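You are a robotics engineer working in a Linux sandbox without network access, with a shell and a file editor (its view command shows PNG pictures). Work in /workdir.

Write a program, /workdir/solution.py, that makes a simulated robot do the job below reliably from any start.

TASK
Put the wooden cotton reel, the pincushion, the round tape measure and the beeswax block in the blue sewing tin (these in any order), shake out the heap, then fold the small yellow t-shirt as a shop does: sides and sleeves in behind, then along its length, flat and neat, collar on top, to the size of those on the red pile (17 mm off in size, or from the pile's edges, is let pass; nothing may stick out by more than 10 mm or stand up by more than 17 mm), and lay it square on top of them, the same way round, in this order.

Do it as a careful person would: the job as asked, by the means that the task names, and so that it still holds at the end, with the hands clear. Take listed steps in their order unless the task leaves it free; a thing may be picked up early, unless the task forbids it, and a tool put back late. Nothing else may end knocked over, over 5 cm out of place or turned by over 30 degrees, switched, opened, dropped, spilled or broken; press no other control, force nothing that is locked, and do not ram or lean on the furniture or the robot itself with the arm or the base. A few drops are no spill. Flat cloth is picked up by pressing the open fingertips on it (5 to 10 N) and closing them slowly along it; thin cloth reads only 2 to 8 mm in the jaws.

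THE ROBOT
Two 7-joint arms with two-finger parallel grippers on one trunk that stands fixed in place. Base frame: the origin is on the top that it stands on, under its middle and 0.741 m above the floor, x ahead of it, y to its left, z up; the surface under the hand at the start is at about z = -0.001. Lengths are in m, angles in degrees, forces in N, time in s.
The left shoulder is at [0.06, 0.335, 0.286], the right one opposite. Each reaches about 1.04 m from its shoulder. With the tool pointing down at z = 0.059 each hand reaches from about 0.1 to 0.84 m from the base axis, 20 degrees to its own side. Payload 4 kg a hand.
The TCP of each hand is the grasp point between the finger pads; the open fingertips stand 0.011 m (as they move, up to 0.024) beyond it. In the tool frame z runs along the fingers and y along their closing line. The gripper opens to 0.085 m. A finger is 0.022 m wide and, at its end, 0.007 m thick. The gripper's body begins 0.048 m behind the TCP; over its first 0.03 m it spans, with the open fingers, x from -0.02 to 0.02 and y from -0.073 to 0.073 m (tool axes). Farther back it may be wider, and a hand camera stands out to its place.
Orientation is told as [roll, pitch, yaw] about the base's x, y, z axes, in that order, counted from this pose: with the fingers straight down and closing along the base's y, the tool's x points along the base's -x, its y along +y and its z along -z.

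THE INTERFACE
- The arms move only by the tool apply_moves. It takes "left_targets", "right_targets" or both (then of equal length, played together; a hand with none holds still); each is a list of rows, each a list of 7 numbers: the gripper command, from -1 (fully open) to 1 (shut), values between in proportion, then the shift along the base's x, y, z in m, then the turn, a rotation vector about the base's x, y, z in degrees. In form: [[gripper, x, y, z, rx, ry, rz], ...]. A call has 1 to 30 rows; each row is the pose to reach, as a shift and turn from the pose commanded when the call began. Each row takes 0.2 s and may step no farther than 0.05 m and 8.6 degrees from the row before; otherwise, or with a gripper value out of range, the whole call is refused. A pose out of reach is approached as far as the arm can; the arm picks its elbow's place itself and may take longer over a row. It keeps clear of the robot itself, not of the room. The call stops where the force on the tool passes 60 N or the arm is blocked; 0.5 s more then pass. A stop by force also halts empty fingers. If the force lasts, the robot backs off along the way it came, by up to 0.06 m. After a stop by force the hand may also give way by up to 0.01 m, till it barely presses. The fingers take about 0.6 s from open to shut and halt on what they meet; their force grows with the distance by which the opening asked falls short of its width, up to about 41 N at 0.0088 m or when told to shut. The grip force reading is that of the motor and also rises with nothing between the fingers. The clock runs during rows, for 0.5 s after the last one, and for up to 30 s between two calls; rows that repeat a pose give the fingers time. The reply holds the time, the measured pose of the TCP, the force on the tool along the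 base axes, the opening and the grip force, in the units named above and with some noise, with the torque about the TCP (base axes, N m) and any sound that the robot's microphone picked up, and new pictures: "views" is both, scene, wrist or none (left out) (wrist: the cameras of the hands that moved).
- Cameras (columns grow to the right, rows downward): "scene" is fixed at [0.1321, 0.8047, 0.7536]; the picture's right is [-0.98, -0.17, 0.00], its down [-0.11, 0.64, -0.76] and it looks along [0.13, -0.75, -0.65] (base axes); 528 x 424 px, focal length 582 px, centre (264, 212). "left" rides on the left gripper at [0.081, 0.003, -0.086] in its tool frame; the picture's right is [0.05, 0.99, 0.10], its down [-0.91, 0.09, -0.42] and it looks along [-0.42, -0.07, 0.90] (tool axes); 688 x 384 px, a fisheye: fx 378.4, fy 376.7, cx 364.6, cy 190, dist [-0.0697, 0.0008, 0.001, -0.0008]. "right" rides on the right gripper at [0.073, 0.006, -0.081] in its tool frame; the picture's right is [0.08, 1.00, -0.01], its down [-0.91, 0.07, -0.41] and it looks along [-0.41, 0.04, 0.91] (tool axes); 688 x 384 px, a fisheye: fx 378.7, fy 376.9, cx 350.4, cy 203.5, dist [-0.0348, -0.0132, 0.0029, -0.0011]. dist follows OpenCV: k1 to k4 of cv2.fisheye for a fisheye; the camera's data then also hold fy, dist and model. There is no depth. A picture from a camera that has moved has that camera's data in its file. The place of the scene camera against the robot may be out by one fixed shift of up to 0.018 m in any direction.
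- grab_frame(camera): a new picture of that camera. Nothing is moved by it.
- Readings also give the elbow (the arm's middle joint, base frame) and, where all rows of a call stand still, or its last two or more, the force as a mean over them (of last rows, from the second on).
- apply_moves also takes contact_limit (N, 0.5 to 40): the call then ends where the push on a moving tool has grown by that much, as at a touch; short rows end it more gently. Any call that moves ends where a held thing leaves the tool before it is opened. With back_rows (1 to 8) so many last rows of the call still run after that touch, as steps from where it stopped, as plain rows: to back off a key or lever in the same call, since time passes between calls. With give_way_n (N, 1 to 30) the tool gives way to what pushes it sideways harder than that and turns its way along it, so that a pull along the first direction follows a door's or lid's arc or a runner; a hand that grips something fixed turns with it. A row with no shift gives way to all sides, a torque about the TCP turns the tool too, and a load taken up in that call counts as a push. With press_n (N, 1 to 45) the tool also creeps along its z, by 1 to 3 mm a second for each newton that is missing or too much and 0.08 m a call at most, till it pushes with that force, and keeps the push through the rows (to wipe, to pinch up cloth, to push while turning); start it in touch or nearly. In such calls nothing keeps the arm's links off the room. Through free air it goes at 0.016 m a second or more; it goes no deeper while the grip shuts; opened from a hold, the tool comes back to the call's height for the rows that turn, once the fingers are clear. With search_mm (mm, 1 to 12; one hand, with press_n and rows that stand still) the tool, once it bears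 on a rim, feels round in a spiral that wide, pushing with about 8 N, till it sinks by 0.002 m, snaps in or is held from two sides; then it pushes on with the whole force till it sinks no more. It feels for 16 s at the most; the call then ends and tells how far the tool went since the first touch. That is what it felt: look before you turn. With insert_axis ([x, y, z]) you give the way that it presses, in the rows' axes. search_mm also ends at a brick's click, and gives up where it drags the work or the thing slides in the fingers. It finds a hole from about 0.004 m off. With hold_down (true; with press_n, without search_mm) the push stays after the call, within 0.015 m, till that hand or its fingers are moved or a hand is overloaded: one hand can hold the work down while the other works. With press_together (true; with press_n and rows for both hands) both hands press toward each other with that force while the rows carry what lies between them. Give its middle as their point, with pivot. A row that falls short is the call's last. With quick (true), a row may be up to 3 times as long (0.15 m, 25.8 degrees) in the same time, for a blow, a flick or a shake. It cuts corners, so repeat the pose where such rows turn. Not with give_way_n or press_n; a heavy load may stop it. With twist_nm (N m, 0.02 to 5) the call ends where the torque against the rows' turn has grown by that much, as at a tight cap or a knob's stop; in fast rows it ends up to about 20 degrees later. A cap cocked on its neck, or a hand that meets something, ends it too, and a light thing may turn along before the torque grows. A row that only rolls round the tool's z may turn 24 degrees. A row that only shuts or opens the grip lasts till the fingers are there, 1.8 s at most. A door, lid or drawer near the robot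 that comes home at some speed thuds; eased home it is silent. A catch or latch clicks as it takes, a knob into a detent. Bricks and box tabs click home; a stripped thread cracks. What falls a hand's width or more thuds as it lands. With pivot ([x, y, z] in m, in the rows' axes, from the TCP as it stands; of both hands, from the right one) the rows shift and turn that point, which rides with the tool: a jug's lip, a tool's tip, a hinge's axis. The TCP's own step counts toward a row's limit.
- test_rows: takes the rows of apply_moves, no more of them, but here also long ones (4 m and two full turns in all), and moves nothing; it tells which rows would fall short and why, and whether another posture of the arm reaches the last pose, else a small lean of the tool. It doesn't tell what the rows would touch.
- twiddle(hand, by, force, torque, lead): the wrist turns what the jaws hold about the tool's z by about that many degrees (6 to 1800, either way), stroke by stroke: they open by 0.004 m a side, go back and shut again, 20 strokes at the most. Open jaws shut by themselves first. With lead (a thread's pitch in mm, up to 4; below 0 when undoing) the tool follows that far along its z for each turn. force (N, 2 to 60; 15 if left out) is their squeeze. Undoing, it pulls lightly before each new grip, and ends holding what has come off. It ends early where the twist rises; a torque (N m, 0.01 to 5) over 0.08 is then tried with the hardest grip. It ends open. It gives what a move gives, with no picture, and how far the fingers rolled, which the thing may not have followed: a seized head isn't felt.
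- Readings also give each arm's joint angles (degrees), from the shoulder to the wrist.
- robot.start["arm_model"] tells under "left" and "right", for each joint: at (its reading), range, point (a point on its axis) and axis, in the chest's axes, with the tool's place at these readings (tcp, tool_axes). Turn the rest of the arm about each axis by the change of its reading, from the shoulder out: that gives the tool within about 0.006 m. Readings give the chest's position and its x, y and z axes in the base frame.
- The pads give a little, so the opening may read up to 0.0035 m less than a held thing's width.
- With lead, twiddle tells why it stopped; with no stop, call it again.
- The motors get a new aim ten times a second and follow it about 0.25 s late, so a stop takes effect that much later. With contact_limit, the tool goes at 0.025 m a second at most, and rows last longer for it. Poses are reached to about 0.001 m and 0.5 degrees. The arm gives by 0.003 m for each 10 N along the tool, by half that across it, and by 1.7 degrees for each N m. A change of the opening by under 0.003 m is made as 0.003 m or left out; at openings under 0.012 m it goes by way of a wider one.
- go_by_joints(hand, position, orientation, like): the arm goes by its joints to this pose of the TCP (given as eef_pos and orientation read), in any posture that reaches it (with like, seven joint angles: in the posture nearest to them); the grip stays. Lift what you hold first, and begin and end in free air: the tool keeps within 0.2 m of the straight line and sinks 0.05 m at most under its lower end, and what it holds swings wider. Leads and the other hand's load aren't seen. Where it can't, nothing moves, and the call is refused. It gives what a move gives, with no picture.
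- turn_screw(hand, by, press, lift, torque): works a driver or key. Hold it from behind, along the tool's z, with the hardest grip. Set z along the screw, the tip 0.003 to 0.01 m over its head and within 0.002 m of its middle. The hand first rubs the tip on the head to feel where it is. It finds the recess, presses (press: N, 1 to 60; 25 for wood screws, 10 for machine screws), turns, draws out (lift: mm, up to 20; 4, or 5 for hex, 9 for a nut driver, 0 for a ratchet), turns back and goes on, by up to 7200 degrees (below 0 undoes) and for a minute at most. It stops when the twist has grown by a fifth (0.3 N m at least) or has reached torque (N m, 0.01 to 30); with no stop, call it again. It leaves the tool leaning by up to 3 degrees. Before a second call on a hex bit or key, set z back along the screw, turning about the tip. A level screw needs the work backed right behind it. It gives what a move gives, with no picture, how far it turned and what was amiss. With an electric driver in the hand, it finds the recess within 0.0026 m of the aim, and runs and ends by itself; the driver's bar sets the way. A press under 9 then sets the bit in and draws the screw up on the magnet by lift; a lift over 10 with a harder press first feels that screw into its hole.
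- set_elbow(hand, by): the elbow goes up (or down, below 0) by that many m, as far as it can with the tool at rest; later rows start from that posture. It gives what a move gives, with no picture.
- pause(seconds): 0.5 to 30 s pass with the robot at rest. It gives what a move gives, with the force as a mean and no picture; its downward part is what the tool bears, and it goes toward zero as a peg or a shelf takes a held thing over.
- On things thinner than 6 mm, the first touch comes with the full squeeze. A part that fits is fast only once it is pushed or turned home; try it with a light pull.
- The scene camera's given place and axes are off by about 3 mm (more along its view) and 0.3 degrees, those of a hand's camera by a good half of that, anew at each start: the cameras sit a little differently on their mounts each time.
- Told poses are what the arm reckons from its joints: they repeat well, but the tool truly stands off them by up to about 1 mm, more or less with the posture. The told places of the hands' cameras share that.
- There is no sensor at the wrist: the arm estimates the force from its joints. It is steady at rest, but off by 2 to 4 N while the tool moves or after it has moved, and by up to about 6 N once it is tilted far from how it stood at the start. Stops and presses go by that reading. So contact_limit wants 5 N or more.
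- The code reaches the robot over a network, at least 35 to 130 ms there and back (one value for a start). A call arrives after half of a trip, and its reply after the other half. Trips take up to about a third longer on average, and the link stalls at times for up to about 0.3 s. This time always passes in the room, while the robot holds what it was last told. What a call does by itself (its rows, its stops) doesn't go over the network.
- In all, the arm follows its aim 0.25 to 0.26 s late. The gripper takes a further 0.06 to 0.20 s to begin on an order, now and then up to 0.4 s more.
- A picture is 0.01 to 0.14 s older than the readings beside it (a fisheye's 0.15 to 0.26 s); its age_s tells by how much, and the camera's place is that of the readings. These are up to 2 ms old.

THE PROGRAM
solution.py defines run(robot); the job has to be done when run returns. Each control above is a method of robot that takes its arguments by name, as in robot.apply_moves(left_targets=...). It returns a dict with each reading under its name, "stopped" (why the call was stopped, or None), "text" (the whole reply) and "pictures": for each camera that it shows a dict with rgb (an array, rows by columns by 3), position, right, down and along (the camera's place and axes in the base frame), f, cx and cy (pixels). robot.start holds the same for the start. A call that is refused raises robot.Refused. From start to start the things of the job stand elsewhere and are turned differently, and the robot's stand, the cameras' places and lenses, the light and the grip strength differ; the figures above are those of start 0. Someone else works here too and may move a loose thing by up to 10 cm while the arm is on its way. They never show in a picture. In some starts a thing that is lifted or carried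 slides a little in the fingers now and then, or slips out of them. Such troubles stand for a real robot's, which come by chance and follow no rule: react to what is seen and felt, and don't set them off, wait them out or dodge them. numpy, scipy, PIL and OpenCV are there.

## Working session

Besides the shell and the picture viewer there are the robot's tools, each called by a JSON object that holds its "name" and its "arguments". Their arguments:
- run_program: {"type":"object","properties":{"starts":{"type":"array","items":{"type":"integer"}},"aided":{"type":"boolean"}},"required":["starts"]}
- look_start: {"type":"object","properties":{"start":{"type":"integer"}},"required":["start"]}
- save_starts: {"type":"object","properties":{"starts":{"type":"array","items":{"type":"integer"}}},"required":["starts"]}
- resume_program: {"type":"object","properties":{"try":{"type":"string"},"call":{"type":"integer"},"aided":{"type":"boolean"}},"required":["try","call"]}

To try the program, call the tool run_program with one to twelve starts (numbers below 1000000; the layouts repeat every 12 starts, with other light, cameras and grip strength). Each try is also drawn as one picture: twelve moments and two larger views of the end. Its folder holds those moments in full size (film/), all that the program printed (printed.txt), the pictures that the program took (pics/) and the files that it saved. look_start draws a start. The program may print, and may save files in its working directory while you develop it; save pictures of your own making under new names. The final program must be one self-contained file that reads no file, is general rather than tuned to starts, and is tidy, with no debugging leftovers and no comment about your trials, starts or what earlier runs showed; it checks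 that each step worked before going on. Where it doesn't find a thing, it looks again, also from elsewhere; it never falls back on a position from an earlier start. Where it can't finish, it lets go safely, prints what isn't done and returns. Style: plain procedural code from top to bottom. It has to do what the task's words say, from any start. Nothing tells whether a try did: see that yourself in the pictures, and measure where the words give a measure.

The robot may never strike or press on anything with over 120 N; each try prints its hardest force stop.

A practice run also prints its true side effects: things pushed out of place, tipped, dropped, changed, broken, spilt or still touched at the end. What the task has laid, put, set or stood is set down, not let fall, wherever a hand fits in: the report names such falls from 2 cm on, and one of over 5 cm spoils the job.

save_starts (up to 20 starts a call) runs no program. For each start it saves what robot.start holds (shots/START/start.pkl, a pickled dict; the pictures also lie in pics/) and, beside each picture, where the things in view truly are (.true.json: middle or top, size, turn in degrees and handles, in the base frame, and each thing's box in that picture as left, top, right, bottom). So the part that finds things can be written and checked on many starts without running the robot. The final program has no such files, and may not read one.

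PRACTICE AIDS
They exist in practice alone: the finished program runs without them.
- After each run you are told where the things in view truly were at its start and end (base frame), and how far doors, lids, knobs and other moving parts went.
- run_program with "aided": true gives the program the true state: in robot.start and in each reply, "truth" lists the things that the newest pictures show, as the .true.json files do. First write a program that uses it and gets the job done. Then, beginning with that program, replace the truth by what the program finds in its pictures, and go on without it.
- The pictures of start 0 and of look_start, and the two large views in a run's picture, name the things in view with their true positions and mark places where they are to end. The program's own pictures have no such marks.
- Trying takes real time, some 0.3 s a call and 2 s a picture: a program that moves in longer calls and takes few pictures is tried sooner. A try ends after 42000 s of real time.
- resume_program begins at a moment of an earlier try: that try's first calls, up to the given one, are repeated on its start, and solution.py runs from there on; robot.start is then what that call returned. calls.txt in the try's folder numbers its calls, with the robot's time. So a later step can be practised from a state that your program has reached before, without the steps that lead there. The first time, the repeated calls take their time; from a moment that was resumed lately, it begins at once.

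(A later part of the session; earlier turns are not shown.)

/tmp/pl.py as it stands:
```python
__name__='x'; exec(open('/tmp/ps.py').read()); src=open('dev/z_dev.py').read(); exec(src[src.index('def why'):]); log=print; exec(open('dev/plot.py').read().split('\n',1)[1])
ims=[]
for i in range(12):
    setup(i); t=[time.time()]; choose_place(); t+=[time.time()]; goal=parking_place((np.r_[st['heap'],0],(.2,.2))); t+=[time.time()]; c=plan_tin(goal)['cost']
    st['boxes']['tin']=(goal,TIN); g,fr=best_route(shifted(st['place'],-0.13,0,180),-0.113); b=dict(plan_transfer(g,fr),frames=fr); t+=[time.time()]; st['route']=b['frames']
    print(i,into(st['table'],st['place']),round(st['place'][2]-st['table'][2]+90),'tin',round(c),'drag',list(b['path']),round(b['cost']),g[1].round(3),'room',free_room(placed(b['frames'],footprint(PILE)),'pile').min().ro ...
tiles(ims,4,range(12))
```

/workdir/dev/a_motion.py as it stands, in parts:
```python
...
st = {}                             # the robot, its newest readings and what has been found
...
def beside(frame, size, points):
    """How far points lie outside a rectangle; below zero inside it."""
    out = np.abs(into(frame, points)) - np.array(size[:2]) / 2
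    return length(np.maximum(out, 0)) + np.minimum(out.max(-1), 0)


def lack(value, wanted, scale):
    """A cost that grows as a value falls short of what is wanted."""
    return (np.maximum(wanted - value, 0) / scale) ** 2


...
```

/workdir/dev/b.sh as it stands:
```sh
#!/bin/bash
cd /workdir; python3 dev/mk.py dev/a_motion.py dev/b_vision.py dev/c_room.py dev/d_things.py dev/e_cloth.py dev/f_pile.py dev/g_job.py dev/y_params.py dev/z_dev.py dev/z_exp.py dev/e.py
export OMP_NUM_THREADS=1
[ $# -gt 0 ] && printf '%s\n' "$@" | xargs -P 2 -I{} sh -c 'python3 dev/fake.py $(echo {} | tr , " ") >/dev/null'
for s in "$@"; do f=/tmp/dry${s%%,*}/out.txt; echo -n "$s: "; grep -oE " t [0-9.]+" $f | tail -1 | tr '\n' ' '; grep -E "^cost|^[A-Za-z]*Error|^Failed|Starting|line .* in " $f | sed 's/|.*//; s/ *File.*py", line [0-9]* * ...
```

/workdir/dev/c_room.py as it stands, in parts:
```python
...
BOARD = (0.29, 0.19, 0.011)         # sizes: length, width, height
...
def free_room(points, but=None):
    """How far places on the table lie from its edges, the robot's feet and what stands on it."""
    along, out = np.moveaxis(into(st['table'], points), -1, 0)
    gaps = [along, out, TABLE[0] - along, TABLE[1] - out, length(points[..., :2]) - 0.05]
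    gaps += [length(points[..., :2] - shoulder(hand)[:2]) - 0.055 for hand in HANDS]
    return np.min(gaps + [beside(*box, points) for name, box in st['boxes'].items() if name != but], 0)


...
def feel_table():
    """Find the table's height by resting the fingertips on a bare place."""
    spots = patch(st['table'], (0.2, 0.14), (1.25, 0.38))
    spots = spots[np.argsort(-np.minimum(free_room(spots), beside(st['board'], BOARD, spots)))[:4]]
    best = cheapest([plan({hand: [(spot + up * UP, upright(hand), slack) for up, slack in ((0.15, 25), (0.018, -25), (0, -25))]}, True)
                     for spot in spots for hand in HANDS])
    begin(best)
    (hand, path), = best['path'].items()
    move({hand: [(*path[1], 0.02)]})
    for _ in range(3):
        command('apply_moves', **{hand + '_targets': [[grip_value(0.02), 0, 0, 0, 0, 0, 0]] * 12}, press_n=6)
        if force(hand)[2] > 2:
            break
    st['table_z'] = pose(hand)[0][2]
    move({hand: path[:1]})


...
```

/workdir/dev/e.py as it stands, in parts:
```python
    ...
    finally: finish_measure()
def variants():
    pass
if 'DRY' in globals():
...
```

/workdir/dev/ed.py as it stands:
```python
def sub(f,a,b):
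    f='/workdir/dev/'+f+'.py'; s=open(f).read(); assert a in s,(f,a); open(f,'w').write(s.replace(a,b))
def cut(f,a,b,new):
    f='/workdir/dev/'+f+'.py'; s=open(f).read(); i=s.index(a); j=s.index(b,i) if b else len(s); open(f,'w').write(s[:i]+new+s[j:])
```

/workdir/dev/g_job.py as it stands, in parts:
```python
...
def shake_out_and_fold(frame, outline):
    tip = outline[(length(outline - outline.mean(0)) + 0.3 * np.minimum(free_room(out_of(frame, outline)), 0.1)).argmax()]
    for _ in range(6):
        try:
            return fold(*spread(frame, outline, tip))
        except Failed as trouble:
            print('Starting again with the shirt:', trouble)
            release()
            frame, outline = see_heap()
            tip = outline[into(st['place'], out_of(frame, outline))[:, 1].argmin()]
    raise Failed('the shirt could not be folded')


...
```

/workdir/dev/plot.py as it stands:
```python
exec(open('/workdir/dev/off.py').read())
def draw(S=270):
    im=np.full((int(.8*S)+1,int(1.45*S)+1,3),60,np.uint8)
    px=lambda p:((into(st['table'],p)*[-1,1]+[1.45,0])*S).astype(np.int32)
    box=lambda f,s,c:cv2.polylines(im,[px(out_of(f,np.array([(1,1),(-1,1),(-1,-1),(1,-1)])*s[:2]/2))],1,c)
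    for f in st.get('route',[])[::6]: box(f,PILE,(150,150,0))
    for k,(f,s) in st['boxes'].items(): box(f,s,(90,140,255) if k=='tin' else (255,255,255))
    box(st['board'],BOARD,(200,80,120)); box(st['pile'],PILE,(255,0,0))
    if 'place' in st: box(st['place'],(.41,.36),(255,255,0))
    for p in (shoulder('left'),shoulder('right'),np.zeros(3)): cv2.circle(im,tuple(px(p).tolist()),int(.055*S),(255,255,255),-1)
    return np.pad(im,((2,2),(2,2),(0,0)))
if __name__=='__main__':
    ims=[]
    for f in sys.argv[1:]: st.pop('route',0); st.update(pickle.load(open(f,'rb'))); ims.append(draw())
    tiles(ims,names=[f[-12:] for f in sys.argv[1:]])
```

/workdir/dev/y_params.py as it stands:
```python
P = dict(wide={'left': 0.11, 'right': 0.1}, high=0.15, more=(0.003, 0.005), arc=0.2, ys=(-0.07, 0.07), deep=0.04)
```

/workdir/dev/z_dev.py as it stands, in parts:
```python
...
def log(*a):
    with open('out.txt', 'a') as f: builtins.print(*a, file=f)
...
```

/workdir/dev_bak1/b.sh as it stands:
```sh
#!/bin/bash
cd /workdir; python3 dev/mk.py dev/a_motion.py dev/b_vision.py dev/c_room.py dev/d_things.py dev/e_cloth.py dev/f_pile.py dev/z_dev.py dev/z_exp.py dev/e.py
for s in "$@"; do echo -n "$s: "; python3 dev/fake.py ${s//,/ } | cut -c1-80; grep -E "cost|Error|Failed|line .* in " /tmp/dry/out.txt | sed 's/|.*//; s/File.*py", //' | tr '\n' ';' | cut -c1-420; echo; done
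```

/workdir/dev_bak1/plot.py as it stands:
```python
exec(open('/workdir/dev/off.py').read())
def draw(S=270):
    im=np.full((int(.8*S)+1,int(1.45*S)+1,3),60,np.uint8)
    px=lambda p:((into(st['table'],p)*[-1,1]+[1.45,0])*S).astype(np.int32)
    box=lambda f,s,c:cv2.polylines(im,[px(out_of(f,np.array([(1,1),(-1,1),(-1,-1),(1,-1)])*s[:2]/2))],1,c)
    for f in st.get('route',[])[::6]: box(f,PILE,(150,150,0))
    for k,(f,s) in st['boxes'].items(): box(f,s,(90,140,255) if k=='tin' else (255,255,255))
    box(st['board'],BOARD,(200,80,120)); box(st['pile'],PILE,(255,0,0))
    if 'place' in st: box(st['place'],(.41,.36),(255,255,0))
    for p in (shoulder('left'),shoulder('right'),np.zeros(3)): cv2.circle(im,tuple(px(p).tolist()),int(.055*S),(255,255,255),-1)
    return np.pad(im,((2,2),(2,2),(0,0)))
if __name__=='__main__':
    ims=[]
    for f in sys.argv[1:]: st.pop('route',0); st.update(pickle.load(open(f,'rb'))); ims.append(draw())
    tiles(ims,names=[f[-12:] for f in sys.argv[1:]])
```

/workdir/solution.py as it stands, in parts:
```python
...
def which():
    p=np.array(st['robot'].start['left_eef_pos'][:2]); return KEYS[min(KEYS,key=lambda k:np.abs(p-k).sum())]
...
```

```bash
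cd /workdir; cat /tmp/ps.py; time OMP_NUM_THREADS=1 python3 /tmp/pl.py
```

```text
exec(open('/workdir/dev/off.py').read())
import time, multiprocessing as mp
S=pickle.load(open('dev/seen.pkl','rb'))
def setup(i):
    st.update(S[i]); st['now']=pickle.load(open(f'shots/{i}/start.pkl','rb')); st['gap']={h:0.03 for h in HANDS}
def costs(a):
    i,f=a; setup(i); st['place']=f; ac,op=outline_of(filled(ACROSS)),outline_of(filled(OPEN)); strip=outline_of(filled(np.clip(OPEN,[-1,-.095],[1,.095])))
    return [plan_shoulders(ac)['cost'],plan_side(f,op,-1,-.094)['cost'],plan_side(f,op,1,.094)['cost'],plan_length(f,strip)['cost']]
if __name__=='__main__':
  for i in map(int,sys.argv[1:]):
    setup(i); t=time.time()
    F=np.array([shifted(st['table'],u,v,y-90) for u in np.arange(0.3,1.2,0.03) for v in np.arange(0.24,0.5,0.025) for y in range(-60,61,15)])
    rim=np.vstack([outline_of(filled(x))[::20] for x in (OPEN,ACROSS)])
    room=free_room(placed(F,rim)).min(1); F=F[room>0.008]; room=room[room>0.008]
    d=np.array([length(F[:,:2]-shoulder(h)[:2]) for h in HANDS]); k=np.argsort(d.max(0)+0.002*np.abs(wrap(F[:,2]))*(i!=4))[:40]
    with mp.Pool(2) as p: C=np.array(p.map(costs,[(i,f) for f in F[k]]))
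    print('L',i,len(F),'cands',round(time.time()-t),'s')
    for j in np.argsort(np.minimum(C,1000).sum(1))[:9]: print('  ',into(st['table'],F[k[j]]),round(F[k[j],2]-st['table'][2]+90),'base',F[k[j]].round(2),'room',room[k[j]].round(3),C[j].round())
0 [0.55 0.31] 0 tin 1 drag ['left'] 9 0.007 room 0.022 [3. 1. 2.]
1 [0.625 0.31 ] 0 tin 0 drag ['left'] 6 0.014 room 0.006 [4. 1. 1.]
2 [0.58  0.355] 0 tin 1 drag ['left'] 7 0.007 room 0.02 [6. 1. 2.]
3 [0.625 0.31 ] 0 tin 2 drag ['left'] 11 0.017 room 0.02 [3. 1. 2.]
4 [0.595 0.265] -40 tin 1 drag ['right'] 7 0.012 room 0.015 [23.  1.  1.]
5 [0.595 0.31 ] 0 tin 0 drag ['left'] 7 0.008 room 0.018 [7. 2. 2.]
6 [0.565 0.31 ] 0 tin 1 drag ['left'] 8 0.021 room 0.006 [3. 1. 2.]
7 [0.625 0.265] 0 tin 2027 drag ['left'] 3146 0.001 room -0.044 [5. 2. 2.]
8 [0.595 0.28 ] 0 tin 3 drag ['right'] 10 0.007 room 0.01 [7. 2. 1.]
9 [0.58 0.28] 0 tin 4 drag ['left'] 11 0.004 room 0.022 [3. 2. 2.]
10 [0.625 0.295] 0 tin 0 drag ['left'] 8 0.007 room 0.021 [3. 1. 2.]
11 [0.58 0.28] -20 tin 12 drag ['right'] 14 0.052 room -0.031 [3. 1. 2.]
real	1m49.545s
user	1m46.515s
sys	0m3.024s
```

View /workdir/pics/a.png

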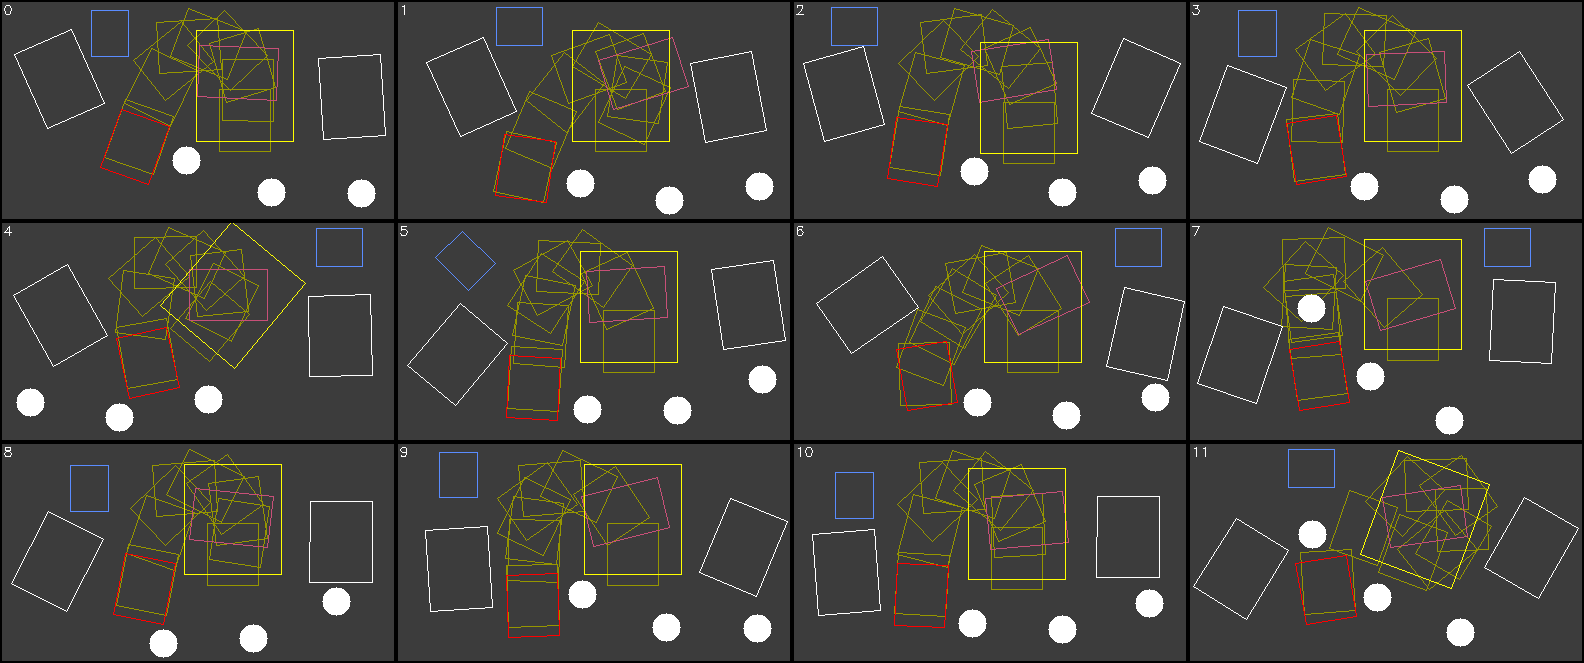

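```bash
cd /workdir/dev; python3 - <<'E'
exec(open('ed.py').read())
sub('c_room',"""    spots = spots[np.argsort(-np.minimum(free_room(spots), beside(st['board'], BOARD, spots)))[:4]]
""","""    off_board = beside(st['board'], BOARD, spots)
    spots = spots[np.argsort(lack(np.minimum(free_room(spots), off_board), 0.07, 0.03) + off_board)[:4]]
""")
E
time ./b.sh 0 1 2 3 4 5 6 7 8 9 10 11
```

```text
0:  t 309.9 cost 49 lay_on_pile;

1:  t 337.0 cost 46 lay_on_pile;

2:  t 401.4 
3:  t 323.6 
4:  t 60.7 cost 2029 spread;Starting again with the shirt: the arms do not reach; shake_out_and_fold; g; spread; take_tip; pinch; begin; begin;Failed: the arms do not reach; run; main; job; shake_out_and_fold; release;RuntimeError: release;

5:  t 331.4 
6:  t 303.0 
7:  t 5.7  run; main; job; g; survey; feel_table; begin; begin; make_way;Failed: the left arm finds no place to wait;

8:  t 328.6 
9:  t 384.0 cost 46 lay_on_pile;

10:  t 310.4 
11:  t 5.7  run; main; job; g; survey; feel_table; begin; begin; make_way;Failed: the left arm finds no place to wait;

real	1m50.936s
user	3m30.780s
sys	0m3.512s
```

```bash
grep -E "^(##|cost|why)|cpu" /tmp/dry0/out.txt | cut -c1-170 | sed 's/|.*//' | head -70; grep -c . /tmp/dry0/out.txt; grep -E "^(##|cost|why)" /tmp/dry2/out.txt | cut -c1-100
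```

```text
## survey call 6 (array([  0.777,  -0.317, 100.5  ]), -0.001)
## see_things call 8 []
## fill_tin call 8 
## see_pile call 10 [ 0.075  0.527 -8.87 ]
## choose_place call 10 (array([0.55, 0.31]), np.float64(0.0))
[11] go_by 0s t 27.5 +4.0 cpu 4.2 
## see_cloth call 13 
## best_route call 13 (None, array([-0.095,  0.006]))
[14] go_by 0s t 35.5 +4.0 cpu 1.7 
## move_tin call 25 [ 0.472  0.694 10.5  ]
## see_cloth call 32 
## see_cloth call 42 
## overlap 1.0
[43] go_by 0s t 104.3 +4.0 cpu 0.8 
## see_cloth call 54 
## overlap 1.0
## spread call 54 
[55] go_by 0s t 136.9 +4.0 cpu 1.3 
## see_cloth call 65 
[66] go_by 0s t 167.1 +4.0 cpu 1.4 
## see_cloth call 74 
[75] go_by 0s t 193.3 +4.0 cpu 2.4 
## see_cloth call 83 
## overlap 1.0
## see_packet call 83 (array([  0.245,   0.144, 190.5  ]), array([-0.114, -0.094]), array([0.114, 0.094]), np.float64(0.575))
## see_pile call 85 [ 0.075  0.527 -8.87 ]
## best_route call 85 (None, array([-0.094,  0.007]))
[86] go_by 0s t 224.3 +4.0 cpu 1.5 
## see_cloth call 93 
## overlap 1.0
## see_packet call 93 (array([ 0.071,  0.549, -8.87 ]), array([-0.114, -0.094]), array([0.114, 0.094]), np.float64(0.02))
cost 49 lay_on_pile
[94] go_by 0s t 250.4 +4.0 cpu 0.6 
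## see_cloth call 100 
## overlap 1.0
## see_packet call 100 (array([ 0.065,  0.509, -8.87 ]), array([-0.114, -0.094]), array([0.114, 0.094]), np.float64(0.02))
[101] go_by 0s t 266.2 +4.0 cpu 0.6 
## see_cloth call 107 
## overlap 1.0
## see_packet call 107 (array([ 0.068,  0.529, -8.87 ]), array([-0.114, -0.094]), array([0.114, 0.094]), np.float64(0.0))
## move_tin call 119 [0.417 0.132 6.413]
## see_things call 121 []
## fill_tin call 121 
160
## survey call 8 (array([ 0.728, -0.418, 93.   ]), -0.007)
## see_things call 13 []
## fill_tin call 13 
## see_pile call 17 [ 0.122  0.545 -5.706]
## choose_place call 17 (array([0.58 , 0.355]), np.float64(0.0))
## see_cloth call 22 
## best_route call 22 (None, array([-0.095,  0.007]))
## move_tin call 36 [ 0.573  0.8   93.   ]
## see_cloth call 45 
## see_cloth call 55 
## overlap 1.0
## see_cloth call 68 
## overlap 1.0
## spread call 68 
## see_cloth call 79 
## see_cloth call 92 
## see_cloth call 105 
## overlap 1.0
## see_packet call 105 (array([  0.213,   0.135, 183.   ]), array([-0.114, -0.094]), array([0.114, 0
## see_pile call 109 [ 0.122  0.545 -5.706]
## best_route call 109 (None, array([-0.094,  0.006]))
## see_cloth call 119 
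## overlap 1.0
## see_packet call 119 (array([ 0.117,  0.566, -5.706]), array([-0.114, -0.094]), array([0.114, 0.09
## see_cloth call 128 
## overlap 1.0
## see_packet call 128 (array([ 0.113,  0.526, -5.706]), array([-0.114, -0.094]), array([0.114, 0.09
## see_cloth call 137 
## overlap 1.0
## see_packet call 137 (array([ 0.115,  0.546, -5.706]), array([-0.114, -0.094]), array([0.114, 0.09
## move_tin call 150 [0.447 0.14  6.836]
## see_things call 152 []
## fill_tin call 152 
```

```bash
cd /workdir/dev; python3 - <<'E'
exec(open('ed.py').read())
sub('g_job',"for _ in range(6):","for _ in range(P['tries']):")
sub('y_params',"deep=0.04","deep=0.04, tries=2")
sub('e',"def variants():\n    pass","def variants():\n    n = which()[0]; P['wide']['left'] = (0.11, 0.12, 0.13)[n % 3]; log('## variant', P, which())")
E
./b.sh 1 2
```

```text
1:  t 337.0 cost 46 lay_on_pile;

2:  t 401.6 
```

{"name": "run_program", "arguments": {"starts": [0,1,2,3,4,5,6,7,8,9,10,11], "aided": true}}

```text
start 0: the program ran to its end; ended at 289 s after 157 calls; force stops 0; side effects: none; picture: runs/029_start0/film.png
truly, at the start (base frame, m): wooden cotton reel middle [0.423, 0.25, 0.031], turned 168.0 degrees; blue sewing tin inside top [0.415, 0.13, 0.014], turned 97.0 degrees; pincushion middle [0.454, 0.296, 0.03], turned 8.0 degrees; round tape measure middle [0.363, 0.304, 0.019], turned -3.0 degrees; beeswax block middle [0.333, 0.249, 0.02], turned 60.0 degrees; small yellow t-shirt middle [0.125, 0.166, 0.031], its own corners (two of the hem, then the upper outer ends) [[0.135, 0.086, 0.001], [0.121, 0.158, 0.001], [0.223, 0.223, 0.0], [0.051, 0.104, 0.0]], the middle of its top edge [0.142, 0.253, 0.005], 21% lying open; blue sewing tin middle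 [0.415, 0.13, 0.028], turned 97.0 degrees; mending board middle [0.407, 0.199, 0.005], turned -83.0 degrees; folded red t-shirt middle [0.081, 0.527, 0.031], turned -99.0 degrees; dark willow basket middle [0.402, -0.233, 0.037], turned 14.0 degrees; folded red t-shirt middle [0.08, 0.523, 0.009], turned -101.0 degrees
truly, at the end (base frame, m): wooden cotton reel middle [0.423, 0.25, 0.031], turned 167.0 degrees; blue sewing tin inside top [0.415, 0.13, 0.014], turned 97.0 degrees; pincushion middle [0.46, 0.276, 0.03], turned 8.0 degrees; round tape measure middle [0.363, 0.304, 0.019], turned -3.0 degrees; beeswax block middle [0.333, 0.249, 0.02], turned 60.0 degrees; small yellow t-shirt middle [0.125, 0.166, 0.031], its own corners (two of the hem, then the upper outer ends) [[0.135, 0.086, 0.001], [0.121, 0.158, 0.001], [0.223, 0.223, 0.0], [0.051, 0.104, 0.0]], the middle of its top edge [0.142, 0.253, 0.005], 21% lying open; folded red t-shirt middle [0.081, 0.527, 0.031], turned -99.0 degrees; folded red t-shirt middle [0.08, 0.523, 0.009], turned -101.0 degrees

start 1: the program ran to its end; ended at 366 s after 166 calls; force stops 0; side effects: none; picture: runs/029_start1/film.png
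truly, at the start (base frame, m): wooden cotton reel middle [0.469, 0.173, 0.023], turned -149.0 degrees; blue sewing tin inside top [0.49, 0.042, 0.006], turned 107.0 degrees; pincushion middle [0.472, 0.23, 0.022], turned 50.0 degrees; round tape measure middle [0.393, 0.204, 0.011], turned -54.0 degrees; beeswax block middle [0.424, 0.135, 0.012], turned 85.0 degrees; small yellow t-shirt middle [0.168, 0.163, 0.023], its own corners (two of the hem, then the upper outer ends) [[0.149, 0.084, -0.007], [0.162, 0.157, -0.008], [0.28, 0.183, -0.008], [0.078, 0.129, -0.008]], the middle of its top edge [0.213, 0.239, -0.003], 21% lying open; blue sewing tin middle [0.49, 0.042, 0.02], turned 107.0 degrees; blue shorts middle [0.417, 0.742, 0.043], its own corners (two of the hem, then the upper outer ends) [[0.432, 0.802, 0.012], [0.341, 0.737, 0.012], [0.316, 0.751, 0.037], [0.416, 0.843, 0.016]], the middle of its top edge [0.336, 0.712, 0.056], 19% lying open; dark willow basket middle [0.391, -0.208, 0.029], turned 12.0 degrees; mending board middle [0.469, 0.109, -0.003], turned -73.0 degrees; wicker basket middle [0.409, 0.736, 0.029], turned 25.0 degrees
truly, at the end (base frame, m): wooden cotton reel middle [0.469, 0.173, 0.023], turned -149.0 degrees; blue sewing tin inside top [0.49, 0.042, 0.006], turned 107.0 degrees; pincushion middle [0.456, 0.058, 0.026], turned 47.0 degrees; round tape measure middle [0.447, 0.222, 0.011], turned -56.0 degrees; beeswax block middle [0.424, 0.135, 0.012], turned 85.0 degrees; small yellow t-shirt middle [0.168, 0.163, 0.023], its own corners (two of the hem, then the upper outer ends) [[0.149, 0.084, -0.007], [0.162, 0.157, -0.008], [0.28, 0.183, -0.008], [0.078, 0.129, -0.008]], the middle of its top edge [0.213,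 0.239, -0.003], 21% lying open; dark willow basket middle [0.391, -0.208, 0.029], turned 12.0 degrees; folded red t-shirt middle [0.116, 0.533, 0.022], turned -98.0 degrees; folded red t-shirt middle [0.117, 0.522, 0.001], turned -99.0 degrees; blue sewing tin middle [0.49, 0.042, 0.02], turned 107.0 degrees; blue shorts middle [0.417, 0.742, 0.043], its own corners (two of the hem, then the upper outer ends) [[0.432, 0.802, 0.012], [0.341, 0.737, 0.012], [0.316, 0.751, 0.037], [0.416, 0.843, 0.016]], the middle of its top edge [0.336, 0.712, 0.056], 19% lying open

start 2: the program ran to its end; ended at 160 s after 75 calls; force stops 0; side effects: none; picture: runs/029_start2/film.png
truly, at the start (base frame, m): wooden cotton reel middle [0.481, 0.24, 0.025], turned 55.0 degrees; blue sewing tin inside top [0.45, 0.138, 0.008], turned -84.0 degrees; pincushion middle [0.45, 0.32, 0.024], turned -138.0 degrees; round tape measure middle [0.371, 0.301, 0.013], turned 22.0 degrees; beeswax block middle [0.368, 0.236, 0.014], turned 25.0 degrees; small yellow t-shirt middle [0.153, 0.093, 0.024], its own corners (two of the hem, then the upper outer ends) [[0.177, 0.015, -0.006], [0.151, 0.084, -0.006], [0.242, 0.165, -0.006], [0.091, 0.02, -0.006]], the middle of its top edge [0.155, 0.182, -0.002], 21% lying open; blue sewing tin middle [0.45, 0.138, 0.021], turned -84.0 degrees; mending board middle [0.439, 0.198, -0.002], turned -78.0 degrees; dark willow basket middle [0.403, -0.25, 0.03], turned -20.0 degrees; blue shorts middle [0.331, 0.847, 0.044], its own corners (two of the hem, then the upper outer ends) [[0.353, 0.905, 0.014], [0.255, 0.852, 0.014], [0.232, 0.868, 0.038], [0.342, 0.947, 0.017]], the middle of its top edge [0.247, 0.827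, 0.058], 20% lying open
truly, at the end (base frame, m): wooden cotton reel middle [0.481, 0.24, 0.025], turned 55.0 degrees; blue sewing tin inside top [0.45, 0.138, 0.008], turned -84.0 degrees; pincushion middle [0.45, 0.32, 0.024], turned -138.0 degrees; round tape measure middle [0.371, 0.301, 0.013], turned 22.0 degrees; beeswax block middle [0.368, 0.236, 0.014], turned 25.0 degrees; small yellow t-shirt middle [0.153, 0.093, 0.024], its own corners (two of the hem, then the upper outer ends) [[0.177, 0.015, -0.006], [0.151, 0.084, -0.006], [0.242, 0.165, -0.006], [0.091, 0.02, -0.006]], the middle of its top edge [0.155, 0.182, -0.002], 21% lying open; folded red t-shirt middle [0.128, 0.543, 0.024], turned -96.0 degrees; folded red t-shirt middle [0.129, 0.531, 0.003], turned -98.0 degrees

start 3: the program ran to its end; ended at 84 s after 39 calls; force stops 0; side effects: none; picture: runs/029_start3/film.png
truly, at the start (base frame, m): wooden cotton reel middle [0.513, 0.202, 0.025], turned 99.0 degrees; blue sewing tin inside top [0.463, 0.102, 0.008], turned 91.0 degrees; pincushion middle [0.515, 0.264, 0.024], turned -179.0 degrees; round tape measure middle [0.406, 0.274, 0.013], turned 10.0 degrees; beeswax block middle [0.405, 0.216, 0.014], turned -171.0 degrees; small yellow t-shirt middle [0.213, 0.087, 0.024], its own corners (two of the hem, then the upper outer ends) [[0.209, 0.006, -0.006], [0.208, 0.08, -0.006], [0.321, 0.125, -0.006], [0.13, 0.04, -0.006]], the middle of its top edge [0.246, 0.17, -0.002], 21% lying open; blue sewing tin middle [0.463, 0.102, 0.021], turned 91.0 degrees; mending board middle [0.451, 0.16, -0.002], turned -90.0 degrees; folded red t-shirt middle [0.205, 0.502, 0.024], turned -85.0 degrees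; dark willow basket middle [0.346, -0.235, 0.03], turned 30.0 degrees; folded red t-shirt middle [0.209, 0.503, 0.003], turned -86.0 degrees
truly, at the end (base frame, m): wooden cotton reel middle [0.513, 0.202, 0.025], turned 99.0 degrees; blue sewing tin inside top [0.463, 0.102, 0.008], turned 91.0 degrees; pincushion middle [0.515, 0.264, 0.024], turned -179.0 degrees; round tape measure middle [0.406, 0.274, 0.013], turned 10.0 degrees; beeswax block middle [0.405, 0.216, 0.014], turned -171.0 degrees; small yellow t-shirt middle [0.213, 0.087, 0.024], its own corners (two of the hem, then the upper outer ends) [[0.209, 0.006, -0.006], [0.208, 0.08, -0.006], [0.321, 0.125, -0.006], [0.13, 0.04, -0.006]], the middle of its top edge [0.246, 0.17, -0.002], 21% lying open

start 4: the program ran to its end; ended at 166 s after 69 calls; force stops 0; side effects: none; picture: runs/029_start4/film.png
truly, at the start (base frame, m): wooden cotton reel middle [0.48, -0.374, 0.026], turned -80.0 degrees; blue sewing tin inside top [0.448, -0.483, 0.009], turned 88.0 degrees; pincushion middle [0.503, -0.293, 0.025], turned -141.0 degrees; round tape measure middle [0.422, -0.298, 0.014], turned -178.0 degrees; beeswax block middle [0.394, -0.371, 0.015], turned -83.0 degrees; small yellow t-shirt middle [0.158, -0.46, 0.026], its own corners (two of the hem, then the upper outer ends) [[0.159, -0.541, -0.004], [0.154, -0.467, -0.005], [0.263, -0.415, -0.005], [0.078, -0.513, -0.005]], the middle of its top edge [0.184, -0.375, 0.0], 21% lying open; blue sewing tin middle [0.448, -0.483, 0.023], turned 88.0 degrees; mending board middle [0.45, -0.413, 0.0], turned -92.0 degrees; blue shorts middle [0.388, 0.218, 0.046], its own corners (two of the hem, then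 the upper outer ends) [[0.399, 0.28, 0.015], [0.312, 0.209, 0.015], [0.286, 0.221, 0.04], [0.38, 0.319, 0.019]], the middle of its top edge [0.309, 0.184, 0.059], 19% lying open; folded red t-shirt middle [0.201, -0.106, 0.025], turned -79.0 degrees
truly, at the end (base frame, m): wooden cotton reel middle [0.48, -0.374, 0.026], turned -80.0 degrees; blue sewing tin inside top [0.448, -0.483, 0.009], turned 88.0 degrees; pincushion middle [0.503, -0.293, 0.025], turned -141.0 degrees; round tape measure middle [0.422, -0.298, 0.014], turned -178.0 degrees; beeswax block middle [0.394, -0.371, 0.015], turned -83.0 degrees; small yellow t-shirt middle [0.158, -0.46, 0.026], its own corners (two of the hem, then the upper outer ends) [[0.159, -0.541, -0.004], [0.154, -0.467, -0.005], [0.263, -0.415, -0.005], [0.078, -0.513, -0.005]], the middle of its top edge [0.184, -0.375, 0.0], 21% lying open; mending board middle [0.45, -0.413, 0.0], turned -92.0 degrees; blue sewing tin middle [0.448, -0.483, 0.023], turned 88.0 degrees

start 5: the program ran to its end; ended at 413 s after 158 calls; force stops 0; side effects: none; picture: runs/029_start5/film.png
truly, at the start (base frame, m): wooden cotton reel middle [0.493, 0.154, 0.031], turned 51.0 degrees; blue sewing tin inside top [0.452, 0.039, 0.014], turned 84.0 degrees; pincushion middle [0.533, 0.203, 0.03], turned 24.0 degrees; round tape measure middle [0.419, 0.219, 0.019], turned 4.0 degrees; beeswax block middle [0.435, 0.147, 0.02], turned -155.0 degrees; small yellow t-shirt middle [0.152, 0.1, 0.03], its own corners (two of the hem, then the upper outer ends) [[0.172, 0.021, 0.0], [0.15, 0.092, 0.0], [0.243, 0.169, 0.0], [0.087, 0.03, 0.0]], the middle of its top edge [0.158, 0.189, 0.005], 21%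 lying open; blue sewing tin middle [0.452, 0.039, 0.027], turned 84.0 degrees; mending board middle [0.459, 0.108, 0.004], turned -96.0 degrees; dark willow basket middle [0.339, -0.324, 0.036], turned -1.0 degrees; folded red t-shirt middle [0.179, 0.505, 0.03], turned -104.0 degrees; folded red t-shirt middle [0.179, 0.497, 0.009], turned -105.0 degrees
truly, at the end (base frame, m): wooden cotton reel middle [0.609, 0.633, 0.024], turned 93.0 degrees; blue sewing tin inside top [0.649, 0.659, 0.003], turned 80.0 degrees; pincushion middle [0.671, 0.622, 0.023], turned 25.0 degrees; round tape measure middle [0.686, 0.688, 0.012], turned 3.0 degrees; beeswax block middle [0.618, 0.696, 0.013], turned -100.0 degrees; small yellow t-shirt middle [0.415, 0.08, 0.007], its own corners (two of the hem, then the upper outer ends) [[0.234, 0.264, 0.002], [0.186, -0.032, 0.021], [0.472, -0.118, 0.0], [0.571, 0.295, 0.01]], the middle of its top edge [0.598, 0.043, 0.001], 90% lying open; folded red t-shirt middle [0.179, 0.505, 0.03], turned -104.0 degrees

start 6: the program ran to its end; ended at 358 s after 180 calls; force stops 0; side effects: none; picture: runs/029_start6/film.png
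truly, at the start (base frame, m): wooden cotton reel middle [0.471, 0.147, 0.023], turned 156.0 degrees; blue sewing tin inside top [0.478, 0.024, 0.006], turned 124.0 degrees; pincushion middle [0.439, 0.198, 0.022], turned 138.0 degrees; round tape measure middle [0.38, 0.166, 0.011], turned 160.0 degrees; beeswax block middle [0.386, 0.081, 0.012], turned -141.0 degrees; small yellow t-shirt middle [0.184, 0.113, 0.023], its own corners (two of the hem, then the upper outer ends) [[0.181, 0.032, -0.007], [0.18, 0.105, -0.007], [0.292, 0.151, -0.008], [0.102, 0.064, -0.008]], the middle of its top edge [0.217, 0.196, -0.004], 21% lying open; blue sewing tin middle [0.478, 0.024, 0.02], turned 124.0 degrees; mending board middle [0.452, 0.078, -0.003], turned -67.0 degrees; blue shorts middle [0.444, 0.724, 0.043], its own corners (two of the hem, then the upper outer ends) [[0.507, 0.717, 0.012], [0.43, 0.798, 0.012], [0.44, 0.825, 0.037], [0.544, 0.738, 0.016]], the middle of its top edge [0.405, 0.8, 0.056], 20% lying open; dark willow basket middle [0.297, -0.299, 0.029], turned -14.0 degrees; wicker basket middle [0.437, 0.73, 0.029], turned -57.0 degrees; folded red t-shirt middle [0.171, 0.513, 0.022], turned -82.0 degrees; folded red t-shirt middle [0.176, 0.515, 0.001], turned -84.0 degrees
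truly, at the end (base frame, m): wooden cotton reel middle [0.471, 0.147, 0.023], turned 156.0 degrees; blue sewing tin inside top [0.478, 0.024, 0.006], turned 124.0 degrees; pincushion middle [0.439, 0.199, 0.022], turned 138.0 degrees; round tape measure middle [0.38, 0.166, 0.011], turned 160.0 degrees; beeswax block middle [0.386, 0.081, 0.012], turned -141.0 degrees; small yellow t-shirt middle [0.184, 0.113, 0.023], its own corners (two of the hem, then the upper outer ends) [[0.181, 0.032, -0.007], [0.18, 0.105, -0.007], [0.292, 0.151, -0.008], [0.102, 0.064, -0.008]], the middle of its top edge [0.217, 0.196, -0.004], 21% lying open; mending board middle [0.452, 0.078, -0.003], turned -67.0 degrees; blue sewing tin middle [0.478, 0.024, 0.02], turned 124.0 degrees; folded red t-shirt middle [0.171, 0.513, 0.022], turned -82.0 degrees

start 7: the program ran to its end; ended at 35 s after 12 calls; force stops 0; side effects: none; picture: runs/029_start7/film.png
truly, at the start (base frame, m): wooden cotton reel middle [0.332, 0.143, 0.026], turned 35.0 degrees; blue sewing tin inside top [0.395, 0.043, 0.009], turned 142.0 degrees; pincushion middle [0.247, 0.173, 0.025], turned 81.0 degrees; round tape measure middle [0.21, 0.102, 0.014], turned 67.0 degrees; beeswax block middle [0.285, 0.079, 0.015], turned -70.0 degrees; small yellow t-shirt middle [0.171, -0.161, 0.026], its own corners (two of the hem, then the upper outer ends) [[0.237, -0.208, -0.004], [0.174, -0.169, -0.004], [0.196, -0.05, -0.005], [0.167, -0.257, -0.005]], the middle of its top edge [0.117, -0.091, 0.0], 21% lying open; blue sewing tin middle [0.395, 0.043, 0.023], turned 142.0 degrees; dark willow basket middle [0.517, -0.305, 0.032], turned 36.0 degrees; mending board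 middle [0.33, 0.077, 0.0], turned -33.0 degrees
truly, at the end (base frame, m): wooden cotton reel middle [0.332, 0.143, 0.026], turned 35.0 degrees; blue sewing tin inside top [0.395, 0.043, 0.009], turned 142.0 degrees; pincushion middle [0.247, 0.173, 0.025], turned 81.0 degrees; round tape measure middle [0.21, 0.102, 0.014], turned 67.0 degrees; beeswax block middle [0.285, 0.079, 0.015], turned -70.0 degrees; small yellow t-shirt middle [0.171, -0.161, 0.026], its own corners (two of the hem, then the upper outer ends) [[0.237, -0.208, -0.004], [0.174, -0.169, -0.004], [0.196, -0.05, -0.005], [0.167, -0.257, -0.005]], the middle of its top edge [0.117, -0.091, 0.0], 21% lying open; blue sewing tin middle [0.395, 0.043, 0.023], turned 142.0 degrees; mending board middle [0.33, 0.077, 0.0], turned -33.0 degrees; folded red t-shirt middle [-0.11, 0.15, 0.026], turned -42.0 degrees; folded red t-shirt middle [-0.107, 0.154, 0.004], turned -43.0 degrees

start 8: the program ran to its end; ended at 350 s after 159 calls; force stops 0; side effects: none; picture: runs/029_start8/film.png
truly, at the start (base frame, m): wooden cotton reel middle [0.518, -0.006, 0.032], turned -38.0 degrees; blue sewing tin inside top [0.421, -0.092, 0.015], turned 76.0 degrees; pincushion middle [0.519, 0.073, 0.031], turned 48.0 degrees; round tape measure middle [0.454, 0.085, 0.02], turned 134.0 degrees; beeswax block middle [0.406, 0.021, 0.021], turned -32.0 degrees; small yellow t-shirt middle [0.178, -0.023, 0.032], its own corners (two of the hem, then the upper outer ends) [[0.179, -0.104, 0.001], [0.174, -0.031, 0.001], [0.283, 0.022, 0.001], [0.098, -0.076, 0.001]], the middle of its top edge [0.205, 0.061, 0.006], 21% lying open; blue sewing tin middle [0.421, -0.092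, 0.029], turned 76.0 degrees; mending board middle [0.451, -0.027, 0.006], turned -110.0 degrees; folded red t-shirt middle [0.273, 0.348, 0.031], turned -115.0 degrees; folded red t-shirt middle [0.271, 0.339, 0.01], turned -117.0 degrees; dark willow basket middle [0.268, -0.4, 0.038], turned -14.0 degrees
truly, at the end (base frame, m): wooden cotton reel middle [0.518, -0.006, 0.032], turned -38.0 degrees; blue sewing tin inside top [0.421, -0.092, 0.015], turned 76.0 degrees; pincushion middle [0.519, 0.073, 0.031], turned 48.0 degrees; round tape measure middle [0.454, 0.085, 0.02], turned 134.0 degrees; beeswax block middle [0.406, 0.021, 0.021], turned -32.0 degrees; small yellow t-shirt middle [0.178, -0.023, 0.032], its own corners (two of the hem, then the upper outer ends) [[0.179, -0.104, 0.001], [0.174, -0.031, 0.001], [0.283, 0.022, 0.001], [0.098, -0.076, 0.001]], the middle of its top edge [0.205, 0.061, 0.006], 21% lying open; blue sewing tin middle [0.421, -0.092, 0.029], turned 76.0 degrees; dark willow basket middle [0.268, -0.4, 0.038], turned -14.0 degrees; folded red t-shirt middle [0.273, 0.348, 0.031], turned -115.0 degrees

start 9: the program ran to its end; ended at 157 s after 85 calls; force stops 0; side effects: none; picture: runs/029_start9/film.png
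truly, at the start (base frame, m): wooden cotton reel middle [0.418, 0.3, 0.023], turned 77.0 degrees; blue sewing tin inside top [0.415, 0.177, 0.006], turned 111.0 degrees; pincushion middle [0.396, 0.352, 0.022], turned 87.0 degrees; round tape measure middle [0.289, 0.313, 0.011], turned -104.0 degrees; beeswax block middle [0.313, 0.256, 0.012], turned -174.0 degrees; small yellow t-shirt middle [0.102, 0.154, 0.023], its own corners (two of the hem, then the upper outer ends) [[0.108, 0.073, -0.007], [0.098, 0.146, -0.008], [0.204, 0.205, -0.008], [0.026, 0.096, -0.008]], the middle of its top edge [0.124, 0.24, -0.004], 21% lying open; blue sewing tin middle [0.415, 0.177, 0.02], turned 111.0 degrees; dark willow basket middle [0.348, -0.216, 0.029], turned -11.0 degrees; mending board middle [0.386, 0.233, -0.003], turned -65.0 degrees
truly, at the end (base frame, m): wooden cotton reel middle [0.418, 0.3, 0.023], turned 77.0 degrees; blue sewing tin inside top [0.415, 0.177, 0.006], turned 111.0 degrees; pincushion middle [0.396, 0.352, 0.022], turned 87.0 degrees; round tape measure middle [0.289, 0.313, 0.011], turned -104.0 degrees; beeswax block middle [0.313, 0.256, 0.012], turned -174.0 degrees; small yellow t-shirt middle [0.102, 0.154, 0.023], its own corners (two of the hem, then the upper outer ends) [[0.108, 0.073, -0.007], [0.098, 0.146, -0.008], [0.204, 0.205, -0.008], [0.026, 0.096, -0.008]], the middle of its top edge [0.124, 0.24, -0.004], 21% lying open; dark willow basket middle [0.348, -0.216, 0.029], turned -11.0 degrees

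start 10: the program ran to its end; ended at 47 s after 20 calls; force stops 0; side effects: none; picture: runs/029_start10/film.png
truly, at the start (base frame, m): wooden cotton reel middle [0.477, 0.137, 0.028], turned 13.0 degrees; blue sewing tin inside top [0.41, 0.017, 0.011], turned 88.0 degrees; pincushion middle [0.461, 0.19, 0.027], turned -15.0 degrees; round tape measure middle [0.365, 0.191, 0.016], turned -57.0 degrees; beeswax block middle [0.37, 0.135, 0.017], turned -159.0 degrees; small yellow t-shirt middle [0.171, 0.076, 0.028], its own corners (two of the hem, then the upper outer ends) [[0.16, -0.005, -0.003], [0.165, 0.069, -0.003], [0.281, 0.105, -0.003], [0.084, 0.035, -0.003]], the middle of its top edge [0.21, 0.155, 0.001], 21% lying open; blue sewing tin middle [0.41, 0.017, 0.024], turned 88.0 degrees; mending board middle [0.413, 0.087, 0.001], turned -92.0 degrees; folded red t-shirt middle [0.191, 0.504, 0.027], turned -100.0 degrees; dark willow basket middle [0.314, -0.279, 0.033], turned -8.0 degrees; folded red t-shirt middle [0.192, 0.496, 0.006], turned -101.0 degrees
truly, at the end (base frame, m): wooden cotton reel middle [0.477, 0.137, 0.028], turned 13.0 degrees; blue sewing tin inside top [0.41, 0.017, 0.011], turned 88.0 degrees; pincushion middle [0.461, 0.19, 0.027], turned -15.0 degrees; round tape measure middle [0.365, 0.191, 0.016], turned -57.0 degrees; beeswax block middle [0.37, 0.135, 0.017], turned -159.0 degrees; small yellow t-shirt middle [0.171, 0.076, 0.028], its own corners (two of the hem, then the upper outer ends) [[0.16, -0.005, -0.003], [0.165, 0.069, -0.003], [0.281, 0.105, -0.003], [0.084, 0.035, -0.003]], the middle of its top edge [0.21, 0.155, 0.001], 21% lying open; folded red t-shirt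 middle [0.191, 0.504, 0.027], turned -100.0 degrees; blue sewing tin middle [0.41, 0.017, 0.024], turned 88.0 degrees; folded red t-shirt middle [0.192, 0.496, 0.006], turned -101.0 degrees

start 11: the program ran to its end; ended at 32 s after 12 calls; force stops 0; side effects: none; picture: runs/029_start11/film.png
truly, at the start (base frame, m): wooden cotton reel middle [0.36, 0.068, 0.026], turned -79.0 degrees; blue sewing tin inside top [0.39, -0.043, 0.009], turned -46.0 degrees; pincushion middle [0.321, 0.126, 0.025], turned -8.0 degrees; round tape measure middle [0.247, 0.062, 0.014], turned 72.0 degrees; beeswax block middle [0.304, 0.023, 0.015], turned 53.0 degrees; small yellow t-shirt middle [0.094, -0.114, 0.026], its own corners (two of the hem, then the upper outer ends) [[0.133, -0.186, -0.005], [0.094, -0.123, -0.005], [0.167, -0.026, -0.005], [0.048, -0.198, -0.005]], the middle of its top edge [0.079, -0.027, 0.0], 21% lying open; dark willow basket middle [0.471, -0.372, 0.032], turned 4.0 degrees; blue sewing tin middle [0.39, -0.043, 0.023], turned -46.0 degrees; mending board middle [0.352, 0.013, 0.0], turned -48.0 degrees
truly, at the end (base frame, m): wooden cotton reel middle [0.36, 0.068, 0.026], turned -79.0 degrees; blue sewing tin inside top [0.39, -0.043, 0.009], turned -46.0 degrees; pincushion middle [0.321, 0.126, 0.025], turned -8.0 degrees; round tape measure middle [0.247, 0.062, 0.014], turned 72.0 degrees; beeswax block middle [0.304, 0.023, 0.015], turned 53.0 degrees; small yellow t-shirt middle [0.094, -0.114, 0.026], its own corners (two of the hem, then the upper outer ends) [[0.133, -0.186, -0.005], [0.094, -0.123, -0.005], [0.167, -0.026, -0.005], [0.048, -0.198, -0.005]], the middle of its top edge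 [0.079, -0.027, 0.0], 21% lying open; mending board middle [0.352, 0.013, 0.0], turned -48.0 degrees; blue sewing tin middle [0.39, -0.043, 0.023], turned -46.0 degrees; folded red t-shirt middle [-0.078, 0.173, 0.025], turned -48.0 degrees; folded red t-shirt middle [-0.075, 0.176, 0.004], turned -49.0 degrees
```

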